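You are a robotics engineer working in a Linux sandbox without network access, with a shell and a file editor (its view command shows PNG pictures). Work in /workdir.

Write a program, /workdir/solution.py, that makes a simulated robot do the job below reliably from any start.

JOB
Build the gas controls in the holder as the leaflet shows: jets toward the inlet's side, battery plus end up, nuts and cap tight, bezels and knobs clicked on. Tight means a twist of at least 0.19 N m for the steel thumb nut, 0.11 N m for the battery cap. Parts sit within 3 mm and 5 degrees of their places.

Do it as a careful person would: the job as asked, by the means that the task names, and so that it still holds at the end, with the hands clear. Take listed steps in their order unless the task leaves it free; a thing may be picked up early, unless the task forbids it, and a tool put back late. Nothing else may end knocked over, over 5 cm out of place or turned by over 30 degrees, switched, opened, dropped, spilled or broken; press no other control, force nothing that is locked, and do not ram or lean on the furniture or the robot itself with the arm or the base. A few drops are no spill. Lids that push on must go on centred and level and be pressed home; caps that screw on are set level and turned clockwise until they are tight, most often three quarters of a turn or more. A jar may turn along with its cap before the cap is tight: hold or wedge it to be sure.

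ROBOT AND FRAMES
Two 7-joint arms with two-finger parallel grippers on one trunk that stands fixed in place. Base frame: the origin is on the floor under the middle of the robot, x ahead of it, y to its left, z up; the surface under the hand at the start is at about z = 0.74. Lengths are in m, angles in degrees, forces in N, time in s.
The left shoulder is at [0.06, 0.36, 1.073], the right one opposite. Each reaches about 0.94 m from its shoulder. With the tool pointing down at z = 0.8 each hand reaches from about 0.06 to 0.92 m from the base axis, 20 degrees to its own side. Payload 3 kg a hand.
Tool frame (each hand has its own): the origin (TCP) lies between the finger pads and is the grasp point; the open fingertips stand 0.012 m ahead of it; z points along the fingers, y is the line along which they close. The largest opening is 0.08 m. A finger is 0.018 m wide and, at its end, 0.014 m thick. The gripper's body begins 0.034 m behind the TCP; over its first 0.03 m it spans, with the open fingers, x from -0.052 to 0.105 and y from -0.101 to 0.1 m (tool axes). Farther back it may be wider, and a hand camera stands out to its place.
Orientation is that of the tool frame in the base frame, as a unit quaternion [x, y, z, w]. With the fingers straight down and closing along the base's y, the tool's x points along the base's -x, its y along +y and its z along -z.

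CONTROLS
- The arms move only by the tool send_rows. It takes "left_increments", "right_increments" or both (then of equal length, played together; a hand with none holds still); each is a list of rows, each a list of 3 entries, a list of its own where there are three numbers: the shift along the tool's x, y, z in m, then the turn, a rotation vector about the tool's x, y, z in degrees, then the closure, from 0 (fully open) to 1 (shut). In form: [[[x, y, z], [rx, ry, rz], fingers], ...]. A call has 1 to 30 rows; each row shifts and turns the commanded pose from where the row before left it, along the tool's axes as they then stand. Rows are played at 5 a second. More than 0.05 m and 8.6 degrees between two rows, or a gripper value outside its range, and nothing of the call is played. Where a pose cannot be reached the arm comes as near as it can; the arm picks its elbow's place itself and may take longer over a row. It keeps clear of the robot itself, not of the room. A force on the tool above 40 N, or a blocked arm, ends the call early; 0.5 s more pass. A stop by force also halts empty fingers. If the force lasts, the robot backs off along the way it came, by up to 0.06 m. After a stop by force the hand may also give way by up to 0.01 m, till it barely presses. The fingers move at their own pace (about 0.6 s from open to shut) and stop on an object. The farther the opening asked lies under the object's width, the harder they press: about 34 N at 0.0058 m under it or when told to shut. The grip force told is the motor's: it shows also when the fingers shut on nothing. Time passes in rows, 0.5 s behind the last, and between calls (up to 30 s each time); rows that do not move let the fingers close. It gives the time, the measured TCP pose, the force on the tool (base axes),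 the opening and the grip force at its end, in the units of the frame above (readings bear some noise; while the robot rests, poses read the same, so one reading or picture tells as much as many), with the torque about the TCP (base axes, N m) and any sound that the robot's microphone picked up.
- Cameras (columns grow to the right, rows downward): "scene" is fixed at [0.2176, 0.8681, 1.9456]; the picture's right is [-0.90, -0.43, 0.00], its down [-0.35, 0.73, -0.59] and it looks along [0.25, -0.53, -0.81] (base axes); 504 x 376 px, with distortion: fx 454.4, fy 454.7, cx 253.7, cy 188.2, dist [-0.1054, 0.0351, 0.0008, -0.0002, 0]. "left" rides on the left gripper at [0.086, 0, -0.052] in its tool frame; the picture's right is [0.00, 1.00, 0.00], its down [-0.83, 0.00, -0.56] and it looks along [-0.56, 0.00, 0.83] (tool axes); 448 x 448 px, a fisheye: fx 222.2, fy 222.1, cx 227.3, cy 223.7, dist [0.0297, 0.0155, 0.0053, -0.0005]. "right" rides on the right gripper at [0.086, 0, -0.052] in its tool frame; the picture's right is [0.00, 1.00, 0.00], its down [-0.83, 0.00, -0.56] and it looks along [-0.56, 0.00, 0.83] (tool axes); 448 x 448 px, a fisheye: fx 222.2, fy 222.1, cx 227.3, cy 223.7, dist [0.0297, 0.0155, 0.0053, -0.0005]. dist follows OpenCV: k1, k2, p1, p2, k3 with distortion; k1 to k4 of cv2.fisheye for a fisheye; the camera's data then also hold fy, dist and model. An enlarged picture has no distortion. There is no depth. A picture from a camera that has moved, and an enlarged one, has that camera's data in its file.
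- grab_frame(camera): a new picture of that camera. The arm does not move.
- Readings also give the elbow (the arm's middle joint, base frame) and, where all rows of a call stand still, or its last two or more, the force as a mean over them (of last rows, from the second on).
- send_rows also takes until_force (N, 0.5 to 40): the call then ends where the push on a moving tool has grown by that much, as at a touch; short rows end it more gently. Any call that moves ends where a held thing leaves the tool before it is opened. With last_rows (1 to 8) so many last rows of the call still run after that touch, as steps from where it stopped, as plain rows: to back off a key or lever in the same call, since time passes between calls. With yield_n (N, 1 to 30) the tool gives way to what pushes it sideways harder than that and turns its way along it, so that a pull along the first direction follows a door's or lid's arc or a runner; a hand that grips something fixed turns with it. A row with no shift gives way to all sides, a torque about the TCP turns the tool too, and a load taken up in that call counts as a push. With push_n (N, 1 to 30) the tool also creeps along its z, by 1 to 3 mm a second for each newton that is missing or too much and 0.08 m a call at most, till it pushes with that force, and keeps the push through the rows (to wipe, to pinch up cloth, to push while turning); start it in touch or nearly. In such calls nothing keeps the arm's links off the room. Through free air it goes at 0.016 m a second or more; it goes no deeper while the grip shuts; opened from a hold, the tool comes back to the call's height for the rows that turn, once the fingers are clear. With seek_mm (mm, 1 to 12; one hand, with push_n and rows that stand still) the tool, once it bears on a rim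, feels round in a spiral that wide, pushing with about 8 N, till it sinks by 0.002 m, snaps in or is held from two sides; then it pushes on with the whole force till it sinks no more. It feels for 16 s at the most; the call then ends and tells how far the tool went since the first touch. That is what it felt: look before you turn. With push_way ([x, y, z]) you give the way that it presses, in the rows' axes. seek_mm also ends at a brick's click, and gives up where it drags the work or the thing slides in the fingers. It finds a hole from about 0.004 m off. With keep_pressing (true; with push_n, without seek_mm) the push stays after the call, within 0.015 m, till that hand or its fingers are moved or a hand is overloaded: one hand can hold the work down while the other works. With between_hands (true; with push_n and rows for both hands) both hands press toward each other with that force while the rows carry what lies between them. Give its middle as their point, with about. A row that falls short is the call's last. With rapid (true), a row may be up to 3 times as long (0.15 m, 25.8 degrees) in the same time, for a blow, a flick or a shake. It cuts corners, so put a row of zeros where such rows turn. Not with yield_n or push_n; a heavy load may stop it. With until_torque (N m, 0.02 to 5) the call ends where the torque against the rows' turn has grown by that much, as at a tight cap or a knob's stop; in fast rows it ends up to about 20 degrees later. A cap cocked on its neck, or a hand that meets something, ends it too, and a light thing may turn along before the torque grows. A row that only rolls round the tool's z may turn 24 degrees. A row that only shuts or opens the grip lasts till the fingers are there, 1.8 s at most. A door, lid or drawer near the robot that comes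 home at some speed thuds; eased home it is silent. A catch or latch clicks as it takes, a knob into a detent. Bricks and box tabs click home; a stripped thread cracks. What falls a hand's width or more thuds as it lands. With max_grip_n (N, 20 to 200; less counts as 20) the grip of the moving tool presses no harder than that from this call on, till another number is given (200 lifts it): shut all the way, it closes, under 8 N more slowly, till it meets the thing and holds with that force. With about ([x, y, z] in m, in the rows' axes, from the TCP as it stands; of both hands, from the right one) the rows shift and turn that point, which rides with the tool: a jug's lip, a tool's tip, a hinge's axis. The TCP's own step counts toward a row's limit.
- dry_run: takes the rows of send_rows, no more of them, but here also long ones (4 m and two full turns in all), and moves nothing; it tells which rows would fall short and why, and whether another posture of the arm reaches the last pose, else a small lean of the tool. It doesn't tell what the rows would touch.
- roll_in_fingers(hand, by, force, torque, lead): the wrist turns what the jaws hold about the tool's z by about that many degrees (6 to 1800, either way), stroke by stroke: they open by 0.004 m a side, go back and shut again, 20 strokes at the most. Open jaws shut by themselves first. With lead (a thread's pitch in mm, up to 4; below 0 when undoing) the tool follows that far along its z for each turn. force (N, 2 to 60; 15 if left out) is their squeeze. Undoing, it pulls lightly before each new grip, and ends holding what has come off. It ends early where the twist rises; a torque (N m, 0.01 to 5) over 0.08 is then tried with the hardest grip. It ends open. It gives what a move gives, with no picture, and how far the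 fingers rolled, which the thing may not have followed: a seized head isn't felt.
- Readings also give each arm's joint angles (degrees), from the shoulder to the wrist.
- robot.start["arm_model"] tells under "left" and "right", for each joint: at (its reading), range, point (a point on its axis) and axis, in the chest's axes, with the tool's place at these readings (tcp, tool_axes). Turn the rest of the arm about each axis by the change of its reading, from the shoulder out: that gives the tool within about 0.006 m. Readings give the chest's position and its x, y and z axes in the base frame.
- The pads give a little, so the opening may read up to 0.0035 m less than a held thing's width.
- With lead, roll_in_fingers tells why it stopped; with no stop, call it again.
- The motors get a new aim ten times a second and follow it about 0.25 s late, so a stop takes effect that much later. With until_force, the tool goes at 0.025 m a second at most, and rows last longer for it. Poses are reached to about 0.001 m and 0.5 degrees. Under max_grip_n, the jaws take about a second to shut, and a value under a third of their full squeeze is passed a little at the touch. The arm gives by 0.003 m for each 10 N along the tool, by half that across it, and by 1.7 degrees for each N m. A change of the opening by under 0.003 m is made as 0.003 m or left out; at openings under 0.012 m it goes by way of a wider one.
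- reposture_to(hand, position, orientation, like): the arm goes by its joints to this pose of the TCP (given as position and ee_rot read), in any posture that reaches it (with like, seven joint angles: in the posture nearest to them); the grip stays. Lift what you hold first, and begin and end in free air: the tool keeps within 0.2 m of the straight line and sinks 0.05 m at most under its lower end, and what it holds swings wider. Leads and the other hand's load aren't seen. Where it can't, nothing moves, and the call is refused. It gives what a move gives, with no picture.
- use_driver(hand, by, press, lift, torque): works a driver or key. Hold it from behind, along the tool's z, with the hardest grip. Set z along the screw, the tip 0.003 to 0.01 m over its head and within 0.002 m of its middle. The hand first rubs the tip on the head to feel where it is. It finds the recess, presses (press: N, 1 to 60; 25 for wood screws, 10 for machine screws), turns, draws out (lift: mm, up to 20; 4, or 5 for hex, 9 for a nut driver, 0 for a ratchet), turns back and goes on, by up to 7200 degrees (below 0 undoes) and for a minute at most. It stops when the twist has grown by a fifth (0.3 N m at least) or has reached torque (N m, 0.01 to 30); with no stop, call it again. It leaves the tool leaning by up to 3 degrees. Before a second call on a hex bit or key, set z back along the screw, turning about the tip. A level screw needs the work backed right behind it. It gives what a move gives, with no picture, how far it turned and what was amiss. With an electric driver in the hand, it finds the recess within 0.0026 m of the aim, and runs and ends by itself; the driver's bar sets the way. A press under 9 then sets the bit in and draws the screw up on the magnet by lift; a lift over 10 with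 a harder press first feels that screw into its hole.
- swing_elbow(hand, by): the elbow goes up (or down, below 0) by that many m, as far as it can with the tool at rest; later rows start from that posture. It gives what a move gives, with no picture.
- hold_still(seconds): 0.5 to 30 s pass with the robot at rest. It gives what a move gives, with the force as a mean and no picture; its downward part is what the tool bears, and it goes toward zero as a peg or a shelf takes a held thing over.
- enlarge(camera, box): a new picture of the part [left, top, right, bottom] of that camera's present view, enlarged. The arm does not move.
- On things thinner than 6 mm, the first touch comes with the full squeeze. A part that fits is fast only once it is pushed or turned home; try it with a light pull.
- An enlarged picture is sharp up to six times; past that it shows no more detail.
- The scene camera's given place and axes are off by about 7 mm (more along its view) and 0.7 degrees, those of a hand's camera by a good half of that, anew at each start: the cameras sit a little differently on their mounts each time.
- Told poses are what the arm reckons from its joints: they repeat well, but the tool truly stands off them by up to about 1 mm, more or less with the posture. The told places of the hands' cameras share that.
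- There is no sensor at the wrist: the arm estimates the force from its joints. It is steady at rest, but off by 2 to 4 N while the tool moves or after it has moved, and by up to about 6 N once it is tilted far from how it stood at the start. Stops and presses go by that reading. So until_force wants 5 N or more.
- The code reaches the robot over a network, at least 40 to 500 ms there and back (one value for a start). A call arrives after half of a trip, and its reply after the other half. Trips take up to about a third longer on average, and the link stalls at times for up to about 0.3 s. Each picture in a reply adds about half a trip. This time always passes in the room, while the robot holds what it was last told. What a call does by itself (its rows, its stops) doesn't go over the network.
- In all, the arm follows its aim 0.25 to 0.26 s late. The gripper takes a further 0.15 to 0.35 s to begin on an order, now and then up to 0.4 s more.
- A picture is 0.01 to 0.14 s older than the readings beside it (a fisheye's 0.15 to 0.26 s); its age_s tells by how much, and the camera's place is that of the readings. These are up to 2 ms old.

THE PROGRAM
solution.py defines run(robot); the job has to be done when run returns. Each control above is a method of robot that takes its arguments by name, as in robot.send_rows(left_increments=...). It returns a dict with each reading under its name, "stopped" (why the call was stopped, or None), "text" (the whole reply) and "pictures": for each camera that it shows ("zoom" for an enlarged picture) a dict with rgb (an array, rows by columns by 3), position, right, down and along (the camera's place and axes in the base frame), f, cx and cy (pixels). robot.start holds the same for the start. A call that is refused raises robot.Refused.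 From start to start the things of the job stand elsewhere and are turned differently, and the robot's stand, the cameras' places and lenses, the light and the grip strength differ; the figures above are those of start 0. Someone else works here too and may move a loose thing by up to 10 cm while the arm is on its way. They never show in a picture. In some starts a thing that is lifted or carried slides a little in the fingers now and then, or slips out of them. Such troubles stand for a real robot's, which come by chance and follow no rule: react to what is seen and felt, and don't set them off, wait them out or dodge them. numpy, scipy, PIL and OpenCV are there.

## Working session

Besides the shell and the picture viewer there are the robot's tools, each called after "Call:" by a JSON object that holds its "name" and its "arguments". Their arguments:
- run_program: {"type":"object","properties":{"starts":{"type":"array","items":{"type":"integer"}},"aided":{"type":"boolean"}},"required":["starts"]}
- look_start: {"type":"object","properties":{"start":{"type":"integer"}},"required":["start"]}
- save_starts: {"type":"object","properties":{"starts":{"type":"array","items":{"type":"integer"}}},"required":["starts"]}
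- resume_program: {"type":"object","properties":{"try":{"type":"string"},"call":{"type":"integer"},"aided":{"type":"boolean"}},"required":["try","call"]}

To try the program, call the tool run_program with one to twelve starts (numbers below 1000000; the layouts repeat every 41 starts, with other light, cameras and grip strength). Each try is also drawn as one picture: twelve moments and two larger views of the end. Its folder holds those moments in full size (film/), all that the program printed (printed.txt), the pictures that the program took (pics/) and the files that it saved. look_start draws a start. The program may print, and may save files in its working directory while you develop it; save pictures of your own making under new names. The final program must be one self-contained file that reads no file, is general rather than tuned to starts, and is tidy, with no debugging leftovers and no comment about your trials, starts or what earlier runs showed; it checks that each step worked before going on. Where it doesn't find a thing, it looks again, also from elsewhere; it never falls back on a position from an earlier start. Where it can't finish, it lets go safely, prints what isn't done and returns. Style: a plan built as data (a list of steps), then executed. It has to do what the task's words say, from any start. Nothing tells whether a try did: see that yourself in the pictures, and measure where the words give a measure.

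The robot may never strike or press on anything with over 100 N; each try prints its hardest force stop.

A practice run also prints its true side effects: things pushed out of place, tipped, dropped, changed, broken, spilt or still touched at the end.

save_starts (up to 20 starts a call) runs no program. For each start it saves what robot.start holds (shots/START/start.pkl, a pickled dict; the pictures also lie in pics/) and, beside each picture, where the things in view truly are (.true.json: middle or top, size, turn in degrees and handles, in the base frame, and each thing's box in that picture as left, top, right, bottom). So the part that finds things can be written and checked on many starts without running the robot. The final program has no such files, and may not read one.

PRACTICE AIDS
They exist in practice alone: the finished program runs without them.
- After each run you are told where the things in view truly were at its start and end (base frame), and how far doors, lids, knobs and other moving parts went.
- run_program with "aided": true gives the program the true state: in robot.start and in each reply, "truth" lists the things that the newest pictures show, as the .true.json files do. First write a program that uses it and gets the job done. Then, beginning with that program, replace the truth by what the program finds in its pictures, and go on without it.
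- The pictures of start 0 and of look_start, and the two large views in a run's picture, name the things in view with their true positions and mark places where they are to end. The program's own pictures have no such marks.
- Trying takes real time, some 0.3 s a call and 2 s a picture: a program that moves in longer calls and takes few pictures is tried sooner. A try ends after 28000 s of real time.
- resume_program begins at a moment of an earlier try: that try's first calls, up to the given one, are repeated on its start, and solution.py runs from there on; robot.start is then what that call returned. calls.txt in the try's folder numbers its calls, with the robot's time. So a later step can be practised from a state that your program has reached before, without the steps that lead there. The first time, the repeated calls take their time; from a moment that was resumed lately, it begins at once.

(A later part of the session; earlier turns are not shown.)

```bash
cd /workdir && sed -n 890,1330p solution.py
```

```text
    weights = contrast / (contrast + 0.04 ** 2) * ((np.abs(x) < 0.585) & (y > -0.32) & (y < 0.42)) * view.scale * MM
    spread = np.zeros(view.rgb.shape, np.float32)
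    spread[uv[:, 1], uv[:, 0]] = weights[:, None] * tangents[:, (0, 0, 1)] * tangents[:, (0, 1, 1)]
    xx, xy, yy = cv2.split(cv2.GaussianBlur(spread, (0, 0), 0.015 * view.scale, borderType=cv2.BORDER_CONSTANT))
    density = (xx + yy) / 2 - np.hypot((xx - yy) / 2, xy)
    density[density < ndimage.maximum_filter(density, 5)] = 0
    places = [(u, v) for v, u in peaks(density, 12, int(0.02 * view.scale)) if density[v, u] > least]
    return [view.on_level(place, TABLE + SPOT_HEIGHT) for place in places]


# ---------------------------------------------------------------- an arm with its hand and camera

DOWN = turn("y", 180)
CAMERA = shift(0.0864, 0, -0.052) @ turn("z", 90) @ turn("x", -34.21)
OPEN = 0.08


class Trouble(Exception):
    """A step did not go as planned."""


class Blocked(Trouble):
    """A hand could not get where it was to go."""


def twist_and_swing(t):
    """A tool's orientation as a turn about the vertical (degrees) and then a lean (rotation vector)."""
    lean = swing(-UP, t[:3, 2])
    return heading(-(lean[:3, :3].T @ t[:3, 0])), rotation_vector(lean)


def upright(tool):
    """A tool's pose without its lean."""
    return pose(tool[:3, 3]) @ turn("z", twist_and_swing(tool)[0]) @ DOWN


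class Kinematics:
    """The arm's joints, for judging many poses at once."""

    def __init__(self, start, hand):
        model = start["arm_model"][hand]
        chest = pose(start["chest position"], np.array(start["chest axes"]).T)
        self.zero = np.radians(model["at"])
        self.limits = np.radians(model["range"])
        self.points = apply(chest, model["point"])
        self.axes = unit(np.array(model["axis"]) @ chest[:3, :3].T)
        self.tool = chest @ pose(model["tcp"], np.array(model["tool_axes"]).T)
        self.shoulder = self.points[0]
        self.side = self.axes[0, 2]

    def forward(self, q):
        """Tool poses, and each joint's point and axis, for joint angles q (n, 7)."""
        t = np.tile(np.eye(4), (len(q), 1, 1))
        points, axes = [], []
        for j in range(7):
            points.append(t[:, :3, :3] @ self.points[j] + t[:, :3, 3])
            axes.append(t[:, :3, :3] @ self.axes[j])
            step = np.tile(np.eye(4), (len(q), 1, 1))
            step[:, :3, :3] = Rotation.from_rotvec(np.outer(q[:, j] - self.zero[j], self.axes[j])).as_matrix()
            step[:, :3, 3] = self.points[j] - step[:, :3, :3] @ self.points[j]
            t = t @ step
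        return t @ self.tool, np.stack(points, 1), np.stack(axes, 1)

    def solve(self, goals):
        """Elbow-up joint angles for the poses, and whether they reach them in range and with a bent wrist."""
        goals = np.asarray(goals)
        out = goals[:, :3, 3] - self.shoulder
        q = np.tile(np.radians([0, 10, 0, 105, 0, 65, 0.0]), (len(goals), 1))
        q[:, 0] = self.side * np.arctan2(out[:, 1], out[:, 0])
        q[:, 4] = 1.4 * self.side * np.cross(unit(out * (1, 1, 0)), goals[:, :3, 2])[:, 2]
        twist = np.arctan2(-goals[:, 1, 0] - goals[:, 0, 1], goals[:, 1, 1] - goals[:, 0, 0])
        q[:, 6] = q[:, 0] + self.side * twist - 0.7 * q[:, 4]
        rest = np.array([0, 0, 0.3, 0, 0, 0, 0])
        for _ in range(24):
            t, points, axes = self.forward(q)
            turns = Rotation.from_matrix(goals[:, :3, :3] @ t[:, :3, :3].transpose(0, 2, 1)).as_rotvec()
            error = np.c_[goals[:, :3, 3] - t[:, :3, 3], 0.3 * turns]
            if np.abs(error).max() < 0.2 * MM:
                break
            jacobian = np.concatenate([np.cross(axes, t[:, None, :3, 3] - points), 0.3 * axes], 2)
            normal = jacobian @ jacobian.transpose(0, 2, 1) + np.diag(1e-4 + rest ** 2)
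            step = np.linalg.solve(normal, jacobian @ error[..., None] - (rest ** 2 * q)[..., None])[..., 0]
            q = q + step / np.maximum(np.abs(step).max(1, keepdims=True) / 0.5, 1)
            q[:, 3] = np.maximum(q[:, 3], np.radians(31))
        middle = self.limits[6].mean()
        q[:, 6] = (q[:, 6] - middle + np.pi) % (2 * np.pi) - np.pi + middle
        inside = ((q > self.limits[:, 0] + 0.06) & (q < self.limits[:, 1] - 0.06)).all(1)
        inside &= (q[:, 5] > np.radians(8)) & (np.abs(q[:, 4]) < np.radians(110))
        clear_of_trunk = (goals[:, 0] @ CAMERA[:, 3] > 0.26) & (goals[:, 0, 3] > 0.26)
        return q, inside & clear_of_trunk & (np.linalg.norm(error, axis=1) < 0.5 * MM)

    def room_to_screw(self, tool):
        """A measure of how far the wrist can turn clockwise from a pose."""
        q, reached = self.solve([tool])
        return -self.side * q[0, 6] if reached[0] else -np.inf

    def wrist_room(self, q, things):
        """How far the housing of the wrist's bend keeps from the table and the things, in the worst posture."""
        _, points, axes = self.forward(q)
        core = np.vstack([points[:, 5] + along * axes[:, 5] for along in (-0.01, 0.035, 0.078)])
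        near = [thing.skin for thing in things if thing.shape.depth(apply(inverse(thing.at), core)).min() < 0.09]
        return min([core[:, 2].min() - TABLE] + [cdist(core, skin).min() for skin in near]) - 0.055


class Arm:
    """Moves one hand, keeps track of its commanded pose and of what it holds, and takes its pictures."""

    def __init__(self, robot, hand):
        self.robot, self.hand = robot, hand
        self.kinematics = Kinematics(robot.start, hand)
        self.lens = robot.start["pictures"][hand]
        self.mount, self.grey = np.eye(4), np.median(self.lens["rgb"], axis=(0, 1))
        self.aim = View(self.lens).told @ inverse(CAMERA)
        self.reply, self.bias = robot.start, np.zeros(3)
        self.opening = OPEN
        self.held, self.sounds, self.mishaps = None, "", []
        self.rest = pose((0.56, np.sign(self.kinematics.shoulder[1]) * 0.76, 1.08)) @ DOWN

    def read(self, name):
        return np.array(self.reply[f"{self.hand}_{name}"], float)

    @property
    def measured(self):
        return pose(self.read("position") + self.bias, Rotation.from_quat(self.read("ee_rot")).as_matrix())

    @property
    def gap(self):
        return float(self.read("finger_gap"))

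    @property
    def twist(self):
        """How far the upper arm is turned about itself from its usual posture, in degrees."""
        return abs(self.read("joint angles")[2])

    @contextmanager
    def working_at(self, tool):
        """Count it against a pose if the hand is blocked meanwhile, so that later plans shun it."""
        try:
            yield
        except Blocked:
            self.mishaps.append(tool)
            raise

    def call(self, control, **arguments):
        try:
            return getattr(self.robot, control)(**arguments)
        except self.robot.Refused as refusal:
            raise Trouble(f"{control} was refused: {refusal}") from refusal

    def reaches(self, poses):
        return self.kinematics.solve(poses)[1]

    def rows(self, poses):
        rows, last = [], self.aim
        for t in poses:
            step = inverse(last) @ t
            closure = float(np.clip(1 - self.opening / OPEN, 0, 1))
            rows.append([step[:3, 3].tolist(), np.degrees(rotation_vector(step)).tolist(), closure])
            last = t
        return {f"{self.hand}_increments": rows}

    def follow(self, poses, **options):
        """Play the poses as rows. Gives the reason of a stop, or None."""
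        for first in range(0, len(poses), 30):
            batch = poses[first:first + 30]
            self.reply = self.call("send_rows", **self.rows(batch), **options)
            self.aim = batch[-1]
            self.sounds += self.reply.get("heard") or ""
            if self.reply["stopped"] or "push_n" in options or "is now the measured" in self.reply["text"]:
                self.aim = self.measured
            if self.reply["stopped"]:
                return self.reply["stopped"]
        return None

    def command(self, control, **options):
        """Run one of the robot's own motions."""
        self.reply = self.call(control, hand=self.hand, **options)
        self.aim = self.measured

    def reposture(self, goal):
        """Go to a pose by the joints, so as to stand there in the usual posture."""
        self.command("reposture_to", position=goal[:3, 3].tolist(),
                     orientation=Rotation.from_matrix(goal[:3, :3]).as_quat().tolist(),
                     like=np.degrees(self.kinematics.solve([goal])[0][0]).tolist())

    def path(self, goals, step=0.04, degrees=8.0):
        """Poses from the commanded one through the goals, turning the way round that the wrist allows."""
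        q, _ = self.kinematics.solve([self.aim, *goals])
        q[0] = np.radians(self.read("joint angles"))
        wrist = np.degrees(q[:, 0] - q[:, 6]) * self.kinematics.side
        poses = []
        for a, b, expected in zip([self.aim, *goals], goals, np.diff(wrist)):
            (twist, lean), (twist_b, lean_b) = twist_and_swing(a), twist_and_swing(b)
            by = wrap(twist_b - twist)
            by = expected + wrap(by - expected) if abs(by) > 15 or abs(expected) > 270 else by
            sweep = abs(by) + np.degrees(np.linalg.norm(lean_b - lean))
            count = int(max(1, np.ceil(distance(a, b) / step), np.ceil(sweep / degrees)))
            for k in np.arange(1, count + 1) / count:
                leaning = pose(a[:3, 3] + k * (b[:3, 3] - a[:3, 3]), cv2.Rodrigues(lean + k * (lean_b - lean))[0])
                poses.append(leaning @ turn("z", twist + k * by) @ DOWN)
        return poses

    def move(self, *goals, step=0.04):
        """Go through the goals in free air, and come to rest at the last."""
        for way in (goals, goals[-1:]):
            stopped = self.follow(self.path(way, step) + [goals[-1]] * 3)
            if not stopped and distance(self.measured, goals[-1]) < 3 * MM:
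                return
            self.aim = self.measured
            if stopped:
                break
        if stopped and "left the tool" in stopped:
            raise Trouble(f"it slipped out of the {self.hand} hand")
        raise Blocked(f"the {self.hand} hand did not get there ({stopped or 'out of reach'})")

    def home_in(self, goal, way):
        """Come to a pose along a direction, in ever shorter legs, each of which makes up for the error of the last."""
        for left in (9, 5, 2, 0):
            leg = pose(-way * left * MM) @ goal
            if self.follow(self.path([leg], 4 * MM) + [leg], until_force=9) or "leant on" in self.reply["text"]:
                raise Blocked(f"the {self.hand} hand met something")
            if left:
                self.aim = self.measured

    def press(self, depth, force, step=1.5 * MM):
        """Go down by depth at most, till the push has grown by force. Tells whether it did."""
        count = int(np.ceil(depth / step))
        poses = [shift(0, 0, -depth * k / count) @ self.aim for k in range(1, count + 1)]
        return bool(self.follow(poses, until_force=force))

    def bear_down(self, poses, force, **options):
        """Keep pushing down with a force while the poses are played."""
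        return self.follow(poses, push_n=force, push_way=(-UP @ self.aim[:3, :3]).tolist(), **options)

    def seek(self):
        """Press down and feel round for a hole. Tells whether one was felt."""
        return bool(self.bear_down([self.aim] * 5, 10, seek_mm=3))

    def set_opening(self, opening):
        self.opening = opening
        self.follow([self.aim] * 5)

    def faces(self, point):
        return angle_between(apply(inverse(self.aim @ CAMERA), point), UP) < 56

    def look(self, point, half):
        """An enlarged picture that spans half metres to each side of the point."""
        local = apply(inverse(self.aim @ CAMERA @ self.mount), point)
        flat = (local[:2] + [[-half, 0], [half, 0]]) / max(local[2], 0.02)
        reach = np.maximum(np.linalg.norm(flat, axis=1, keepdims=True), 1e-9)
        angle = np.arctan(reach)
        bent = angle * np.polyval([*self.lens["dist"][::-1], 1], angle ** 2)
        (left, a), (right, b) = flat / reach * bent * self.lens["f"] + (self.lens["cx"], self.lens["cy"])
        left, row = np.clip([left, (a + b) / 2 - 8], 0, self.lens["rgb"].shape[0] - 41)
        box = [left, row, np.clip(right, left + 40, self.lens["rgb"].shape[1] - 1), row + 16]
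        picture = self.call("enlarge", camera=self.hand, box=list(map(float, box)))["pictures"]["zoom"]
        view = View(picture, self.mount, self.grey)
        view.blockers = gripper(view.tool, max(self.gap, self.held.width if self.held else 0))
        self.bias += 0.15 * (view.tool - self.measured)[:3, 3]
        return view


# ---------------------------------------------------------------- planning grasps and ways

BACK_OFF = 0.045
MOST_LEAN = 56
LEAST_ROOM = 1.2 * MM
PULL = 0.045


def clearance(points, things, most=0.02):
    """About how far the points keep from the table and the things."""
    least = min(most, points[:, 2].min() - TABLE)
    low, high = points.min(0), points.max(0)
    for thing in things:
        shape, middle = thing.shape, thing.middle
        if np.linalg.norm(middle - np.clip(middle, low, high)) < shape.radius + most:
            local = apply(inverse(thing.at), points)
            near = ((local > shape.low - most) & (local < shape.high + most)).all(1)
            if near.any():
                least = min(least, shape.depth(local[near]).min())
    return least


def hand_points(tool, opening):
    return np.vstack([apply(at, shape.skin) for shape, at in [*gripper(tool, opening), (WRIST, tool)]])


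def hand_room(tools, opening, things, most):
    """How far the hand keeps from the table and the things at these poses. Thin tips may pass between its points."""
    room = clearance(np.vstack([hand_points(tool, opening) for tool in tools]), things, most)
    if room < 0:
        return room
    tips = np.vstack([thing.corners for thing in things])
    tips = np.vstack([apply(inverse(tool), tips) for tool in tools])
    tips = tips[(tips[:, 2] < PALM.high[2] + most) & (np.abs(tips[:, :2]) < 0.12).all(1)]
    return min(shape.depth(tips).min(initial=room) for shape in (PALM, WRIST))


def over_table(tools, opening):
    """How high the hand's lowest corner is over the table, at one pose or many."""
    finger = FINGER.corners + (0, opening / 2, 0)
    corners = np.vstack([PALM.corners, WRIST.corners, finger, finger * (1, -1, 1)])
    return (tools[..., 2, :3] @ corners.T).min(-1) + tools[..., 2, 3] - TABLE


@dataclass(eq=False)
class Hold:
    """A way to hold a thing: the tool's pose in the thing's frame, and how far it slants off the thing's axis."""
    thing: Thing
    tool: np.ndarray
    width: float
    slant: float = 0.0
    cost: float = 0.0
    opening: float = OPEN

    def __post_init__(self):
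        self.as_taken = self.tool

    def carried(self, tool):
        """The thing as it is when the tool is at this pose."""
        return Thing(self.thing.kind, tool @ inverse(self.tool))

    def fits(self, gap):
        """Whether shut jaws that stand this far apart have the thing between them."""
        return -4.5 * MM < gap - self.width < 1.5 * MM


def holds(thing, slants, endwise=False):
    """All ways to hold a thing from above with one of these slants, and if asked endwise too."""
    level = heading(thing.at[2, :2]) if thing.tilt > 5 else 0.0
    found = []
    for grip in [grip for grip in thing.kind.grips if endwise or not grip.endwise]:
        turns = grip.turns or level + np.arange(0, 360, 15)
        angles = np.array(list(product(turns, (90, -90) if grip.endwise else slants)))
        tools = np.tile(shift(grip.x * MM, 0, grip.z * MM), (len(angles), 1, 1))
        tools[:, :3, :3] = Rotation.from_euler("ZY", angles, degrees=True).as_matrix()
        tools = tools @ DOWN @ turn("z", 90 * grip.endwise)
        _, rolls, rises = (thing.at @ tools)[:, 2, :3].T
        leans = np.degrees(np.arccos(np.clip(-rises, -1, 1)))
        rooms = over_table(thing.at @ tools, grip.width * MM + 0.007)
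        for i in np.flatnonzero((leans < MOST_LEAN) & (np.abs(rolls) < 0.45)):
            slant, cost = angles[i, 1], grip.cost + leans[i] / 25 + abs(rolls[i]) * 6
            out = unit(thing.at[2, :3] - tools[i, :3, 1] * rolls[i]) if slant else UP
            found += [Hold(thing, pose(out * higher * MM) @ tools[i], grip.width * MM, slant, cost + extra)
                      for higher, extra in ((0, 0), (3, 0.3), (5.5, 0.8), (8, 2), (10, 4))
                      if rooms[i] + higher * MM * (thing.at[2, :3] @ out) > LEAST_ROOM]
    return found


def crowding(room):
    """The cost of working with little room."""
    return np.inf if room < LEAST_ROOM else max(0.0, 3.5 - room / MM) ** 2 / 2 + max(0.0, 8 - room / MM) / 8


def way_is_clear(tool, opening, things, rises=()):
    """Whether the hand can back off from a pose along its own axis, and go up from it by the rises."""
    poses = [tool @ shift(0, 0, -back) for back in (0.015, 0.03, BACK_OFF)]
    poses += [shift(0, 0, rise) @ tool for rise in rises]
    return hand_room(poses, opening, things, 2 * MM) > MM


def hand_cost(arm, tool, opening, things):
    """The cost of having the hand at a pose, by its room there, by how freely the arm moves, and by mishaps."""
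    cost = crowding(hand_room([tool], opening, things, 8 * MM))
    if cost == np.inf:
        return cost
    poses = [tool, tool @ shift(0, 0, -BACK_OFF), shift(0, 0, 0.045) @ tool, shift(0, 0, 0.11) @ tool]
    q, reached = arm.kinematics.solve(poses)
    mishaps = sum(distance(tool, other) < 0.015 and angle_apart(tool, other) < 12 for other in arm.mishaps)
    if (mishaps > 3 or not reached[:3].all() or arm.kinematics.wrist_room(q[:2], things) < 6 * MM
            or not way_is_clear(tool, opening, things, (0.02, 0.04))):
        return np.inf
    roll_left = np.degrees(np.abs(arm.kinematics.limits[6] - q[0, 6]).min())
    strain = max(0.0, np.degrees(abs(q[0, 4])) - 60) + 2 * max(0.0, 25 - roll_left)
    return cost + 3 * mishaps ** 2 + 3 * (not reached[3]) + strain / 20


def pick_cost(arm, hold, things):
    """The cost of taking a thing this way; sets the opening to come with."""
    own = hand_points(hold.tool, hold.width)
    own = own[(np.linalg.norm(own - hold.thing.shape.middle, axis=1) < hold.thing.shape.radius)]
    if hold.thing.shape.depth(own).min(initial=0) < -0.3 * MM:
        return np.inf
    tool, costs = hold.thing.at @ hold.tool, {}
    for spare, extra in ((0.014, 0.0), (0.007, 1.0)):
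        opening = min(hold.width + spare, OPEN)
        costs[opening] = extra + hand_cost(arm, tool, opening, things)
        if costs[opening] <= 1.0:
            break
    hold.opening = min(costs, key=costs.get)
    return costs[hold.opening] if way_is_clear(tool, hold.opening, [hold.thing]) else np.inf


@dataclass
class Transfer:
    """An arm takes a thing with a hold, and brings the tool to a pose."""
    arm: Arm
    hold: Hold
    tool: np.ndarray
    cost: float


def cheapest(transfers, things, place_cost):
    """The best of the transfers once the room at both ends is counted in, or None."""
    best, picks = None, {}
    for transfer in sorted(transfers, key=lambda t: t.cost):
        if best and transfer.cost > best.cost - 0.5:
            break
        if transfer.hold not in picks:
            picks[transfer.hold] = pick_cost(transfer.arm, transfer.hold, things)
        transfer.cost += picks[transfer.hold]
        if transfer.cost < (best.cost if best else np.inf):
            transfer.cost += place_cost(transfer)
            if transfer.cost < (best.cost if best else np.inf):
                best = transfer
    return best


def reachable_holds(arm, thing, slants, endwise=False):
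    in_range = np.linalg.norm((thing.middle - arm.kinematics.shoulder)[:2]) < 0.9 + thing.shape.radius
    found = holds(thing, slants, endwise) if in_range else []
    if not found:
        return []
    return [hold for hold, reached in zip(found, arm.reaches([thing.at @ hold.tool for hold in found])) if reached]


def facing_cost(arm, tool):
    """The cost of a tool turned far from the way that the arm points."""
    return abs(wrap(heading(tool[:3, 1]) - 90 - heading(tool[:3, 3] - arm.kinematics.shoulder))) / 180


def plan_fitting(arm, thing, step, target, things):
    """A transfer that takes a thing straight to its place, or None."""
    transfers = []
    for hold in reachable_holds(arm, thing, step.slants):
        tools = [target @ hold.tool] if thing.kind.keyed else [
            target @ turn("z", spin - heading(hold.tool[:3, 1]) + 90) @ hold.tool for spin in step.spins]
        cost = hold.cost + facing_cost(arm, thing.at @ hold.tool)
        transfers += [Transfer(arm, hold, tool, cost + facing_cost(arm, tool)) for tool in tools]
    reached = arm.reaches([transfer.tool for transfer in transfers]) if transfers else []
```

```bash
cd /workdir && sed -n 1330,1800p solution.py
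```

```text
    reached = arm.reaches([transfer.tool for transfer in transfers]) if transfers else []
    return cheapest([transfer for transfer, ok in zip(transfers, reached) if ok], things,
                    lambda t: hand_cost(arm, shift(0, 0, step.let_go * MM) @ t.tool, t.hold.width + 0.01, things))


def plan_taking(arms, thing, slant, things):
    """A transfer that just takes a thing with this slant, or None."""
    transfers = [Transfer(arm, hold, thing.at @ hold.tool, hold.cost + facing_cost(arm, thing.at @ hold.tool))
                 for arm in arms for hold in reachable_holds(arm, thing, (slant,))]
    return cheapest(transfers, things, lambda _: 0.0)


def rolling(bar, degrees):
    """The motion that lifts a manifold a little and rolls it about its length toward upright."""
    return shift(0, 0, 6 * MM) @ about(apply(bar.at, 0.01 * UP), turn(bar.at[:3, 0], -np.sign(bar.at[2, 1]) * degrees))


def plan_rolling(arms, bar, things):
    """A transfer that takes a fallen manifold by a stud and rolls it so far that it comes to stand, or None."""
    transfers = []
    for arm in arms:
        by_a_stud = reachable_holds(arm, Thing(BY_A_STUD, bar.at), np.arange(-150, 151, 5.0))
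        for hold, short in product(by_a_stud, (0, 14, 28)):
            hold.thing, tool = bar, rolling(bar, bar.tilt - short) @ bar.at @ hold.tool
            lean = angle_between(tool[:3, 2], -UP)
            if lean < MOST_LEAN and over_table(tool, 0.02) > 0.008:
                transfers.append(Transfer(arm, hold, tool, hold.cost + facing_cost(arm, tool) + lean / 25 + short / 10))
    return cheapest(transfers, things, lambda t: hand_cost(t.arm, t.tool, 0.02, things) + hand_cost(
        t.arm, rolling(bar, bar.tilt / 2) @ bar.at @ t.hold.tool, 0.006, things))


def meeting(arm, roll):
    """The pose in which a hand faces the other one, rolled by some degrees."""
    return pose((0.56, 0, 1.0)) @ turn("x", -90 * np.sign(arm.kinematics.shoulder[1])) @ turn("z", roll) @ DOWN


def plan_dragging(arms, thing, spots, ways, things):
    """An arm, a pose of its shut fingertips just over a spot on a thing, and one of the ways to drag it, or None."""
    options = []
    leans = (0, -10, 10, -20, 20, -30, 30)
    for arm, (rank, spot), yaw, lean in product(arms, enumerate(spots), range(0, 360, 15), leans):
        tip = pose(spot + 6 * MM * UP) @ turn("z", yaw) @ turn("y", lean) @ DOWN
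        tool = tip @ shift(np.sign(lean) * 9 * MM, 0, -0.012)
        options.append((rank + abs(lean) / 25 + facing_cost(arm, tool), arm, tool))
    for arm in arms:
        own = sorted((option for option in options if option[1] is arm), key=lambda option: option[0])
        for tool in [tool for (_, _, tool), reached in zip(own, arm.reaches([tool for _, _, tool in own])) if reached]:
            low = shift(0, 0, -5 * MM) @ tool
            if hand_cost(arm, tool, 0.0, [*things, thing]) < 5 and hand_cost(arm, low, 0.0, things) < 5:
                for way in ways:
                    if all(hand_cost(arm, pose(way * share) @ low, 0.0, things) < 5 for share in (0.5, 1)):
                        return arm, tool, way
    return None


def spot_cost(spot, stretch, things):
    """The room round a spot on the table, and its cost, by that room and by how far an arm has to stretch to it."""
    room = min(other.shape.depth(apply(inverse(other.at), spot + np.outer((0.01, 0.03), UP))).min() for other in things)
    return room, max(0.0, 0.11 - room) * 40 + max(0.0, stretch - 0.62) * 15


def ways_out(arm, thing, things):
    """The best few ways in which a part on the table can slide: to where it can be taken, or has more room."""
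    def cost(way):
        spot = thing.middle * (1, 1, 0) + TABLE * UP + way
        stretch = np.linalg.norm((spot - arm.kinematics.shoulder)[:2])
        return spot_cost(spot, stretch, things)[1] + max(0.0, 0.36 - spot[0]) * 50

    def frees(way):
        return can_set([arm], Thing(thing.kind, pose(way) @ thing.at), None, things, 2.0)

    skin = thing.skin + 2 * MM * UP
    least = min(clearance(skin, things), 1.5 * MM) - MM
    ways = sorted((apply(turn("z", yaw), (PULL * share, 0, 0)) for yaw in range(0, 360, 15) for share in (1, 0.6)),
                  key=cost)
    ways = [way for way in ways
            if clearance(np.vstack([skin + way * share for share in np.linspace(0, 1, 7)]), things) > least]
    freeing = [] if frees(np.zeros(3)) else list(islice(filter(frees, ways), 3))
    return freeing + [way for way in ways if cost(way) < cost(0.0) - 0.3][:4]


def free_spots(arms, thing, holder, things):
    """Places on the table to put a thing down, each with its cost: roomy ones that both hands reach come first."""
    spots = []
    for x, y in product(np.arange(-0.4, 0.41, 0.03), np.arange(-0.21, 0.2, 0.03)):
        spot = apply(holder, (x, y, 0))
        farthest = max(np.linalg.norm((spot - arm.kinematics.shoulder)[:2]) for arm in arms)
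        if spot[0] > 0.33 and farthest < 0.76:
            room, cost = spot_cost(spot, farthest, things)
            if room > min(thing.shape.radius, 0.04) + 0.012:
                spots.append((cost, spot))
    chosen = []
    for cost, spot in sorted(spots, key=lambda s: s[0]):
        if all(np.linalg.norm(spot - other) > 0.05 for _, other in chosen):
            chosen.append((cost, spot))
    return chosen[:10]


def settings(arm, thing, tilt):
    """Transfers that leave a thing on the table with this tilt (None: as it is), so far on the base's axis."""
    slants = np.arange(-180, 180, 10.0 if thing.tilt < 10 or tilt is None else 5.0)
    if tilt is not None:
        slants = slants[np.abs(np.abs(slants) - tilt) < MOST_LEAN + thing.kind.askew]
    transfers = []
    for hold in reachable_holds(arm, thing, slants, tilt is None):
        if tilt is None:
            tools = [(0.0, thing.at @ hold.tool)]
        else:
            square = hold.slant - np.sign(hold.slant) * tilt
            tools = [(4 * share, turn("y", square - np.sign(square) * share * thing.kind.askew) @ DOWN)
                     for share in (0, 0.33, 0.67, 1) if share == 0 or abs(square) > 25]
        cost = hold.cost + facing_cost(arm, thing.at @ hold.tool)
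        corners = apply(inverse(hold.tool), thing.shape.corners)
        for extra, tool in tools:
            lean = angle_between(tool[:3, 2], -UP)
            tool[:3, 3] = *-tool[:2, :3] @ corners.mean(0), TABLE - (corners @ tool[2, :3]).min()
            room = over_table(tool, hold.width + 0.01)
            if lean < MOST_LEAN and room > LEAST_ROOM:
                transfers.append(Transfer(arm, hold, tool, cost + lean / 25 + extra))
                if room > 4 * MM:
                    break
    return transfers


def plan_setting_down(arms, thing, tilt, holder, things, useful, around=None):
    """A transfer that leaves a thing with this tilt (None: as it is) at a free spot where it is useful, or None.

    around lists the things that are in the way where it is taken, if these are not all.
    """
    spots, verdicts = free_spots(arms, thing, holder, things), {}

    def is_useful(body):
        way = body.at[:3, 2] if abs(body.tilt - 90) < 45 else body.at[:3, 0] * thing.kind.keyed
        key = (*body.middle[:2].round(2), round(heading(way) / 30))
        if key not in verdicts:
            verdicts[key] = useful(body)
        return verdicts[key]

    def place(transfer):
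        arm, hold = transfer.arm, transfer.hold
        options = [(cost, pose(spot * (1, 1, 0)) @ turn("z", spin) @ transfer.tool)
                   for cost, spot in spots for spin in range(0, 360, 30)]
        reached = arm.reaches([tool for _, tool in options])
        options = [(cost + facing_cost(arm, tool), tool) for (cost, tool), ok in zip(options, reached) if ok]
        for cost, tool in sorted(options, key=lambda option: option[0])[:40]:
            body = hold.carried(tool)
            if clearance(body.skin + 0.01 * UP, things) > 8 * MM:
                cost += hand_cost(arm, tool, hold.width + 0.01, things)
                if cost < np.inf and is_useful(settled(body)):
                    transfer.tool = tool
                    return cost
        return np.inf

    return cheapest([t for arm in arms if spots for t in settings(arm, thing, tilt)], around or things, place)


def can_set(arms, thing, tilt, things, most=3.0):
    """Whether a thing can be taken, at no more than this cost, in a way that allows to leave it with this tilt."""
    return any(pick_cost(arm, transfer.hold, things) < most
               for arm in arms for transfer in sorted(settings(arm, thing, tilt), key=lambda t: t.cost)[:400])


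def settled(thing):
    """A thing that was let go a little askew, as it comes to rest on the table."""
    axis = thing.at[:3, 2]
    rest = UP * np.sign(axis[2]) if abs(axis[2]) > 0.7 else unit(axis * (1, 1, 0))
    pivot = thing.corners[thing.corners[:, 2].argmin()]
    at = about(pivot, swing(axis, rest)) @ thing.at
    return Thing(thing.kind, shift(0, 0, TABLE - apply(at, thing.shape.corners)[:, 2].min()) @ at)


def crowders(transfer, things):
    """The loose things that leave the hand too little room at either end of a transfer."""
    hold = transfer.hold
    points = np.vstack([hand_points(tool @ shift(0, 0, -back), hold.opening)
                        for tool in (hold.thing.at @ hold.tool, transfer.tool) for back in (0, 0.02, BACK_OFF)])
    points = points[points[:, 2] > TABLE + 5 * MM]
    return [thing for thing in things if thing.loose and clearance(points, [thing]) < 4 * MM]


def lies_under(thing, part):
    """Whether a thing is on or right beside the patch that a part is to cover."""
    local = apply(inverse(part.at), thing.skin)[:, :2]
    return ((local > part.shape.low[:2] - 0.012) & (local < part.shape.high[:2] + 0.012)).all(1).any()


def room_along(arm, poses, things):
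    """The least room that the hand and its load have at these poses."""
    opening, least = max(arm.gap, arm.opening), 0.02
    for tool in poses:
        points = hand_points(tool, opening)
        if arm.held:
            points = np.vstack([points, apply(arm.held.carried(tool).at, arm.held.thing.shape.skin)])
        least = min(least, clearance(points, things))
    return least


def headroom(arm, tool):
    """How high the hand and its load are over the table."""
    load = arm.held.carried(tool).corners[:, 2].min() - TABLE if arm.held else np.inf
    return min(over_table(tool, OPEN), load)


def eased(arm, tool, share):
    """A pose moved by a share of the way to where the arm is neither stretched nor folded."""
    out = (tool[:3, 3] - arm.kinematics.shoulder) * (1, 1, 0)
    by = unit(out) * np.clip(np.linalg.norm(out), 0.45, 0.62) - out
    by[0] = max(by[0], 0.45 - tool[0, 3])
    return pose(share * by) @ tool


def routes(arm, start, goal):
    """Ways to a goal, as lists of poses to pass: the straight one if it is short, then ever higher and wider ones."""
    if distance(start, goal) < 0.16 and angle_apart(start, goal) < 17:
        yield [goal]
    for height in (0.1, 0.14, 0.17, 0.22, 0.28):
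        a, b = (shift(0, 0, max(0.0, height - headroom(arm, t))) @ t for t in (start, goal))
        yield [a, b, goal]
        for share in (0.3, 1.0):
            easy_a, easy_b = eased(arm, a, share), eased(arm, b, share)
            yield [easy_a, easy_b, goal]
            yield [a, pose(easy_b[:3, 3], a[:3, :3]), easy_b, goal]
            yield [a, easy_a, pose(easy_a[:3, 3], b[:3, :3]), b, goal]
            yield [a, easy_a, easy_b, b, goal]
        yield [a, upright(eased(arm, a, 1.0)), upright(eased(arm, b, 1.0)), b, goal]


def plan_route(arm, goal, things):
    """The first of the routes that is in reach and has room: little at its ends, if need be, and more between them."""
    ends = [(end, room_along(arm, [end], things) - 2 * MM) for end in (arm.aim, goal)]
    lead = 2 if arm.reaches([arm.aim])[0] else 10
    asides = [shift(x, y, 0.015) @ arm.aim for x, y in ((-0.03, 0), (0.03, 0), (0, 0.03), (0, -0.03))]
    detours = ([aside, *rest] for aside in asides for rest in routes(arm, aside, goal))
    for route in chain(routes(arm, arm.aim, goal), detours):
        poses = arm.path(route, 0.02, 5)
        q, reached = arm.kinematics.solve(poses)
        if reached[min(lead, len(poses) - 1):].all() and arm.kinematics.wrist_room(q, things) > 2 * MM:
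            wanted = [min(0.012, *(room + max(0.0, distance(tool, end) - 0.05) / 5 for end, room in ends))
                      for tool in poses]
            if all(room_along(arm, [tool], things) > least for tool, least in zip(poses, wanted)):
                return route
    raise Blocked(f"no clear way for the {arm.hand} hand")


def sight(point, offset, yaw, lean):
    """The tool's pose that puts its camera at an offset from a point."""
    attitude = turn("z", yaw) @ turn("y", lean) @ DOWN
    return pose(point + offset - apply(attitude, CAMERA[:3, 3])) @ attitude


def vantages(arm, point, height, things, first=(-0.05, 0.0)):
    """Poses from which the camera sees a point well: one near the offset first, then each apart from the others."""
    options = []
    for x, y, yaw, lean in product(np.arange(-1.2, 0.4, 0.2), np.arange(-0.8, 0.9, 0.2), (-45, 0, 45), (-25, 0, 20)):
        offset = np.array([x, y, 1.0]) * height
        tool = sight(point, offset, yaw, lean)
        aside = angle_between((tool @ CAMERA)[:3, 2], -offset)
        if aside < 24:
            options.append((tool, offset[:2], aside / 600 + abs(yaw) / 2000 + abs(lean) / 2000))
    options = [option for option, reached in zip(options, arm.reaches([tool for tool, _, _ in options])) if reached]
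    used = []

    def cost(option):
        _, offset, extra = option
        if not used:
            return extra + np.linalg.norm(offset - first)
        return extra + 0.4 * np.linalg.norm(offset) - min(np.linalg.norm(offset - used, axis=1).min(), 0.6 * height)

    while True:
        roomy = (option for option in sorted(options, key=cost) if room_along(arm, option[:1], things) > 0.015)
        best = next(roomy, None)
        if not best:
            raise Blocked(f"the {arm.hand} hand finds no place to look from")
        used.append(best[1])
        yield best[0]


def viewpoints(arm, tool, point, things):
    """Two poses from which to see a point that the tool is to work at: one well apart, one just short of the tool's."""
    near = tool @ shift(0, 0, -BACK_OFF)
    for offset in ((-0.08, 0, -0.11), (-0.04, 0.07, -0.1), (-0.04, -0.07, -0.1), (0, 0.08, -0.08), (0, -0.08, -0.08),
                   (-0.04, 0, -0.13), (0.03, 0.09, -0.12), (0.03, -0.09, -0.12), (0, 0, -0.13), (0, 0, -0.09)):
        far = tool @ shift(*offset)
        if arm.reaches([far])[0] and room_along(arm, [far], things) > 0.012:
            return far, near
    return next(vantages(arm, point, 0.2, things)), near


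# ---------------------------------------------------------------- knowing where everything is

class Bench:
    """The two arms, and what is known of the things on the table."""

    def __init__(self, robot):
        self.arms = [Arm(robot, hand) for hand in HANDS]
        self.things = []
        self.holder = None

    def others(self, *things):
        return [thing for thing in self.things if thing not in things]

    def nearest_arm(self, point):
        return min(self.arms, key=lambda arm: np.linalg.norm(point - arm.kinematics.shoulder))

    def missing(self, kinds):
        return [kind for kind in kinds if sum(thing.kind is kind for thing in self.things) < kind.count]

    def travel(self, arm, goal):
        """Bring a hand to a pose by a clear way, with the other hand at rest."""
        for other in self.arms:
            if other is not arm and goal is not arm.rest and distance(other.aim, other.rest) > 0.01:
                self.travel(other, other.rest)
        if arm.twist > 85 and not arm.held:
            with suppress(Trouble):
                high = upright(eased(arm, arm.aim, 1.0))
                arm.move(*plan_route(arm, shift(0, 0, (arm.rest - high)[2, 3]) @ high, self.things))
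                arm.reposture(arm.rest)
        arm.move(*plan_route(arm, goal, self.others(arm.held and arm.held.thing)))
        if 35 < arm.twist <= 85 and headroom(arm, goal) > 0.08:
            arm.command("swing_elbow", by=0.2)
            arm.move(goal)

    def go_on(self, arm, stops):
        """Bring an empty hand to the next of the stops to which it has a clear way."""
        arm.opening = OPEN
        for stop in islice(stops, 3):
            with suppress(Trouble):
                return self.travel(arm, stop)
        return self.travel(arm, next(stops))

    def find_holder(self):
        """Find the holder by its two blue seats."""
        for (x, y), arm in product(((0.6, 0.04), (0.6, 0.25), (0.6, -0.2), (0.45, 0.0), (0.8, 0.0)), self.arms):
            centre = np.array([x, y, TABLE])
            self.go_on(arm, vantages(arm, centre, 0.45, []))
            view = arm.look(centre, 0.36)
            view.grey = arm.grey = np.median(view.rgb, axis=(0, 1))
            blue = view.has_paint(np.indices(view.rgb.shape[:2]).T, "blue").T
            _, _, sizes, middles = cv2.connectedComponentsWithStats(blue.T.astype(np.uint8))
            seats = view.on_level(middles[1:][sizes[1:, cv2.CC_STAT_AREA] > 100], TABLE + 0.032)
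            for a, b in product(seats, seats):
                if a[1] > b[1] and abs(np.linalg.norm(a - b) - 2 * SEAT * MM) < 0.025:
                    guess = pose(((a + b) / 2 * (1, 1, 0)) + TABLE * UP) @ turn("z", heading(b - a))
                    match = find_flat(HOLDER, 12 * MM, guess, 0.02, np.arange(-3, 3.1, 1), [view], [])
                    if match.support > 0.25 and match.likeness > 0.6:
                        self.holder = Thing(HOLDER, match.thing.at, loose=False)
                        self.things.append(self.holder)
                        return
        raise Trouble("the holder was not found")

    def calibrate(self, arm):
        """Find how the hand's camera sits, from pictures of the nearer seat."""
        side = np.sign(arm.kinematics.shoulder[1])
        seat, views = apply(self.holder.at, (-side * SEAT * MM, 0, 0.03)), []
        for yaw, lean, slope in ((0, -25, 0), (0, 0, 5), (0, 22, 35), (60, 0, 30), (-50, -22, 10), (-70, 15, 35),
                                 (-140, 0, 30), (-150, -20, 5)):
            offset = apply(turn("z", yaw * side) @ turn("y", -slope), 0.24 * UP)
            tool = sight(seat, offset, yaw * side, lean)
            tool = shift(0, 0, max(0.0, 0.11 - headroom(arm, tool))) @ tool
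            with suppress(Trouble):
                if arm.reaches([tool])[0]:
                    self.travel(arm, tool)
                    views.append(arm.look(seat, 0.055))
        arm.mount, at, support = fit_mount(HOLDER.shape, self.holder.at, views)
        if support < 0.34:
            raise Trouble(f"the {arm.hand} camera does not see the holder clearly")
        self.holder.at = at

    def patches(self):
        return [apply(self.holder.at, (x, y, 0)) for x in (-0.45, -0.15, 0.15, 0.45)
                for y in ((-0.12, 0.2) if x in (-0.45, 0.15) else (0.2, -0.12))]

    def find_large_things(self, kinds, first=(-0.05, 0.0)):
        views = []
        for centre in self.patches():
            arm = self.nearest_arm(centre)
            with suppress(Trouble):
                self.go_on(arm, vantages(arm, centre, 0.36, self.things, first))
                views.append((arm, arm.look(centre, 0.21)))
        for arm in {seer for seer, _ in views}:
            grey = np.median([view.rgb[::4, ::4] for seer, view in views if seer is arm], axis=(0, 1, 2))
            arm.grey[:] = grey
            for view in [view for seer, view in views if seer is arm]:
                view.grey = grey
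        for kind in kinds:
            level, near, reach, turns = LARGE_THINGS[kind]
            match = find_flat(kind, level * MM, self.holder.at @ near, reach, turns, [v for _, v in views], self.things)
            if match.good:
                match.thing.loose, match.thing.at[2, 3] = bool(kind.grips), TABLE
                self.things.append(match.thing)

    def find_fallen(self, kind, centre):
        """Look round a spot for a long part that may lie on its side or on other things. Tells whether it was found."""
        arm, views = self.nearest_arm(centre), []
        stops = vantages(arm, centre, 0.4, self.things)
        for _ in range(4):
            self.go_on(arm, stops)
            views.append(arm.look(centre, 0.25))
            thing = len(views) > 1 and identify(centre + SPOT_HEIGHT * UP, views[-2:], self.things, [kind], size=3)
            if thing:
                self.things.append(thing)
                return True
        return False

    def scan(self, centre, half=0.2, least=0.02, first=(-0.05, 0.0)):
        """Look over a patch of the table from two places: strike off the parts that are gone, and add the new ones."""
        arm = self.nearest_arm(centre)
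        stops = vantages(arm, centre, 0.24 + half / 2, self.things, first)
        self.go_on(arm, stops)
        wide = arm.look(centre, half)
        for thing in [t for t in self.things if t.loose and t.kind in SMALL_PARTS]:
            blockers = self.others(thing)
            if np.abs(thing.middle - centre).max() < half * 0.9 and wide.shows(thing.corners, blockers).mean() > 0.9:
                match = judge(thing.kind, thing.at, [wide], blockers, (2, 1.2, 0.7), (0, 1))
                if match.support < 0.25 or match.likeness < 0.45 or distance(match.thing.at, thing.at) > 5 * MM:
                    self.things.remove(thing)
        spots = unexplained(wide, self.things, self.holder.at, least)
        spots = [spot for spot in spots if np.abs(spot - centre).max() < half]
        if spots:
            views = [arm.look(spot, 0.062) for spot in spots]
            self.go_on(arm, stops)
            for spot, view in zip(spots, views):
                thing = identify(spot, [view, arm.look(spot, 0.062)], self.things, SMALL_PARTS)
                if thing:
                    self.things.append(thing)

    def scan_top(self, carrier, kinds, first):
        """Look along the top of a long part, from two places, for missing small parts that have fallen on it."""
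        for end in (-1, 1):
            height = TOPS[carrier.kind] * MM + SPOT_HEIGHT
            spots = apply(carrier.at, [(end * x, 0, height) for x in (0.025, 0.075, 0.125, 0.175)])
            arm = self.nearest_arm(spots[1])
            stops, views = vantages(arm, spots.mean(0), 0.26, self.things, first), []
            for _ in range(2 * bool(self.missing(kinds))):
                self.go_on(arm, stops)
                views.append([arm.look(spot, 0.062) for spot in spots])
            for spot, *pair in zip(spots, *views):
                thing = self.missing(kinds) and identify(spot, pair, self.things, self.missing(kinds))
                if thing and clearance(thing.skin, self.things) < 3 * MM:
                    self.things.append(thing)

    def search(self, kinds, rounds=3):
        """Look over the whole table while any of the kinds is missing, each round from elsewhere and more keenly."""
        small = [kind for kind in kinds if kind in SMALL_PARTS]
        for least, first in ((0.014, (-0.12, 0.12)), (0.009, (-0.12, -0.12)), (0.005, (0.0, 0.0)))[:rounds]:
            large = [kind for kind in self.missing(kinds) if kind in LARGE_THINGS]
            if large:
                self.find_large_things(large, first)
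            alike = [thing.middle for thing in self.things if thing.kind in self.missing(kinds)]
            for centre in sorted(self.patches(), key=lambda c: sum(np.linalg.norm(c - middle) for middle in alike)):
                with suppress(Trouble):
                    if self.missing(small):
                        self.scan(centre, least=least, first=first)
            for carrier in sorted((t for t in self.things if t.kind in TOPS), key=lambda t: -t.middle[2]):
                with suppress(Trouble):
                    self.scan_top(carrier, small, first)

    def survey(self):
        """Find the holder, set the cameras right by it, and list what is on the table. Tells whether that worked."""
        self.things = []
        try:
            self.find_holder()
            for arm in self.arms:
                self.calibrate(arm)
        except Trouble as trouble:
            print(trouble)
            return False
        self.find_large_things(list(LARGE_THINGS))
        self.search(LARGE_THINGS, rounds=2)
        for centre in self.patches():
            with suppress(Trouble):
```

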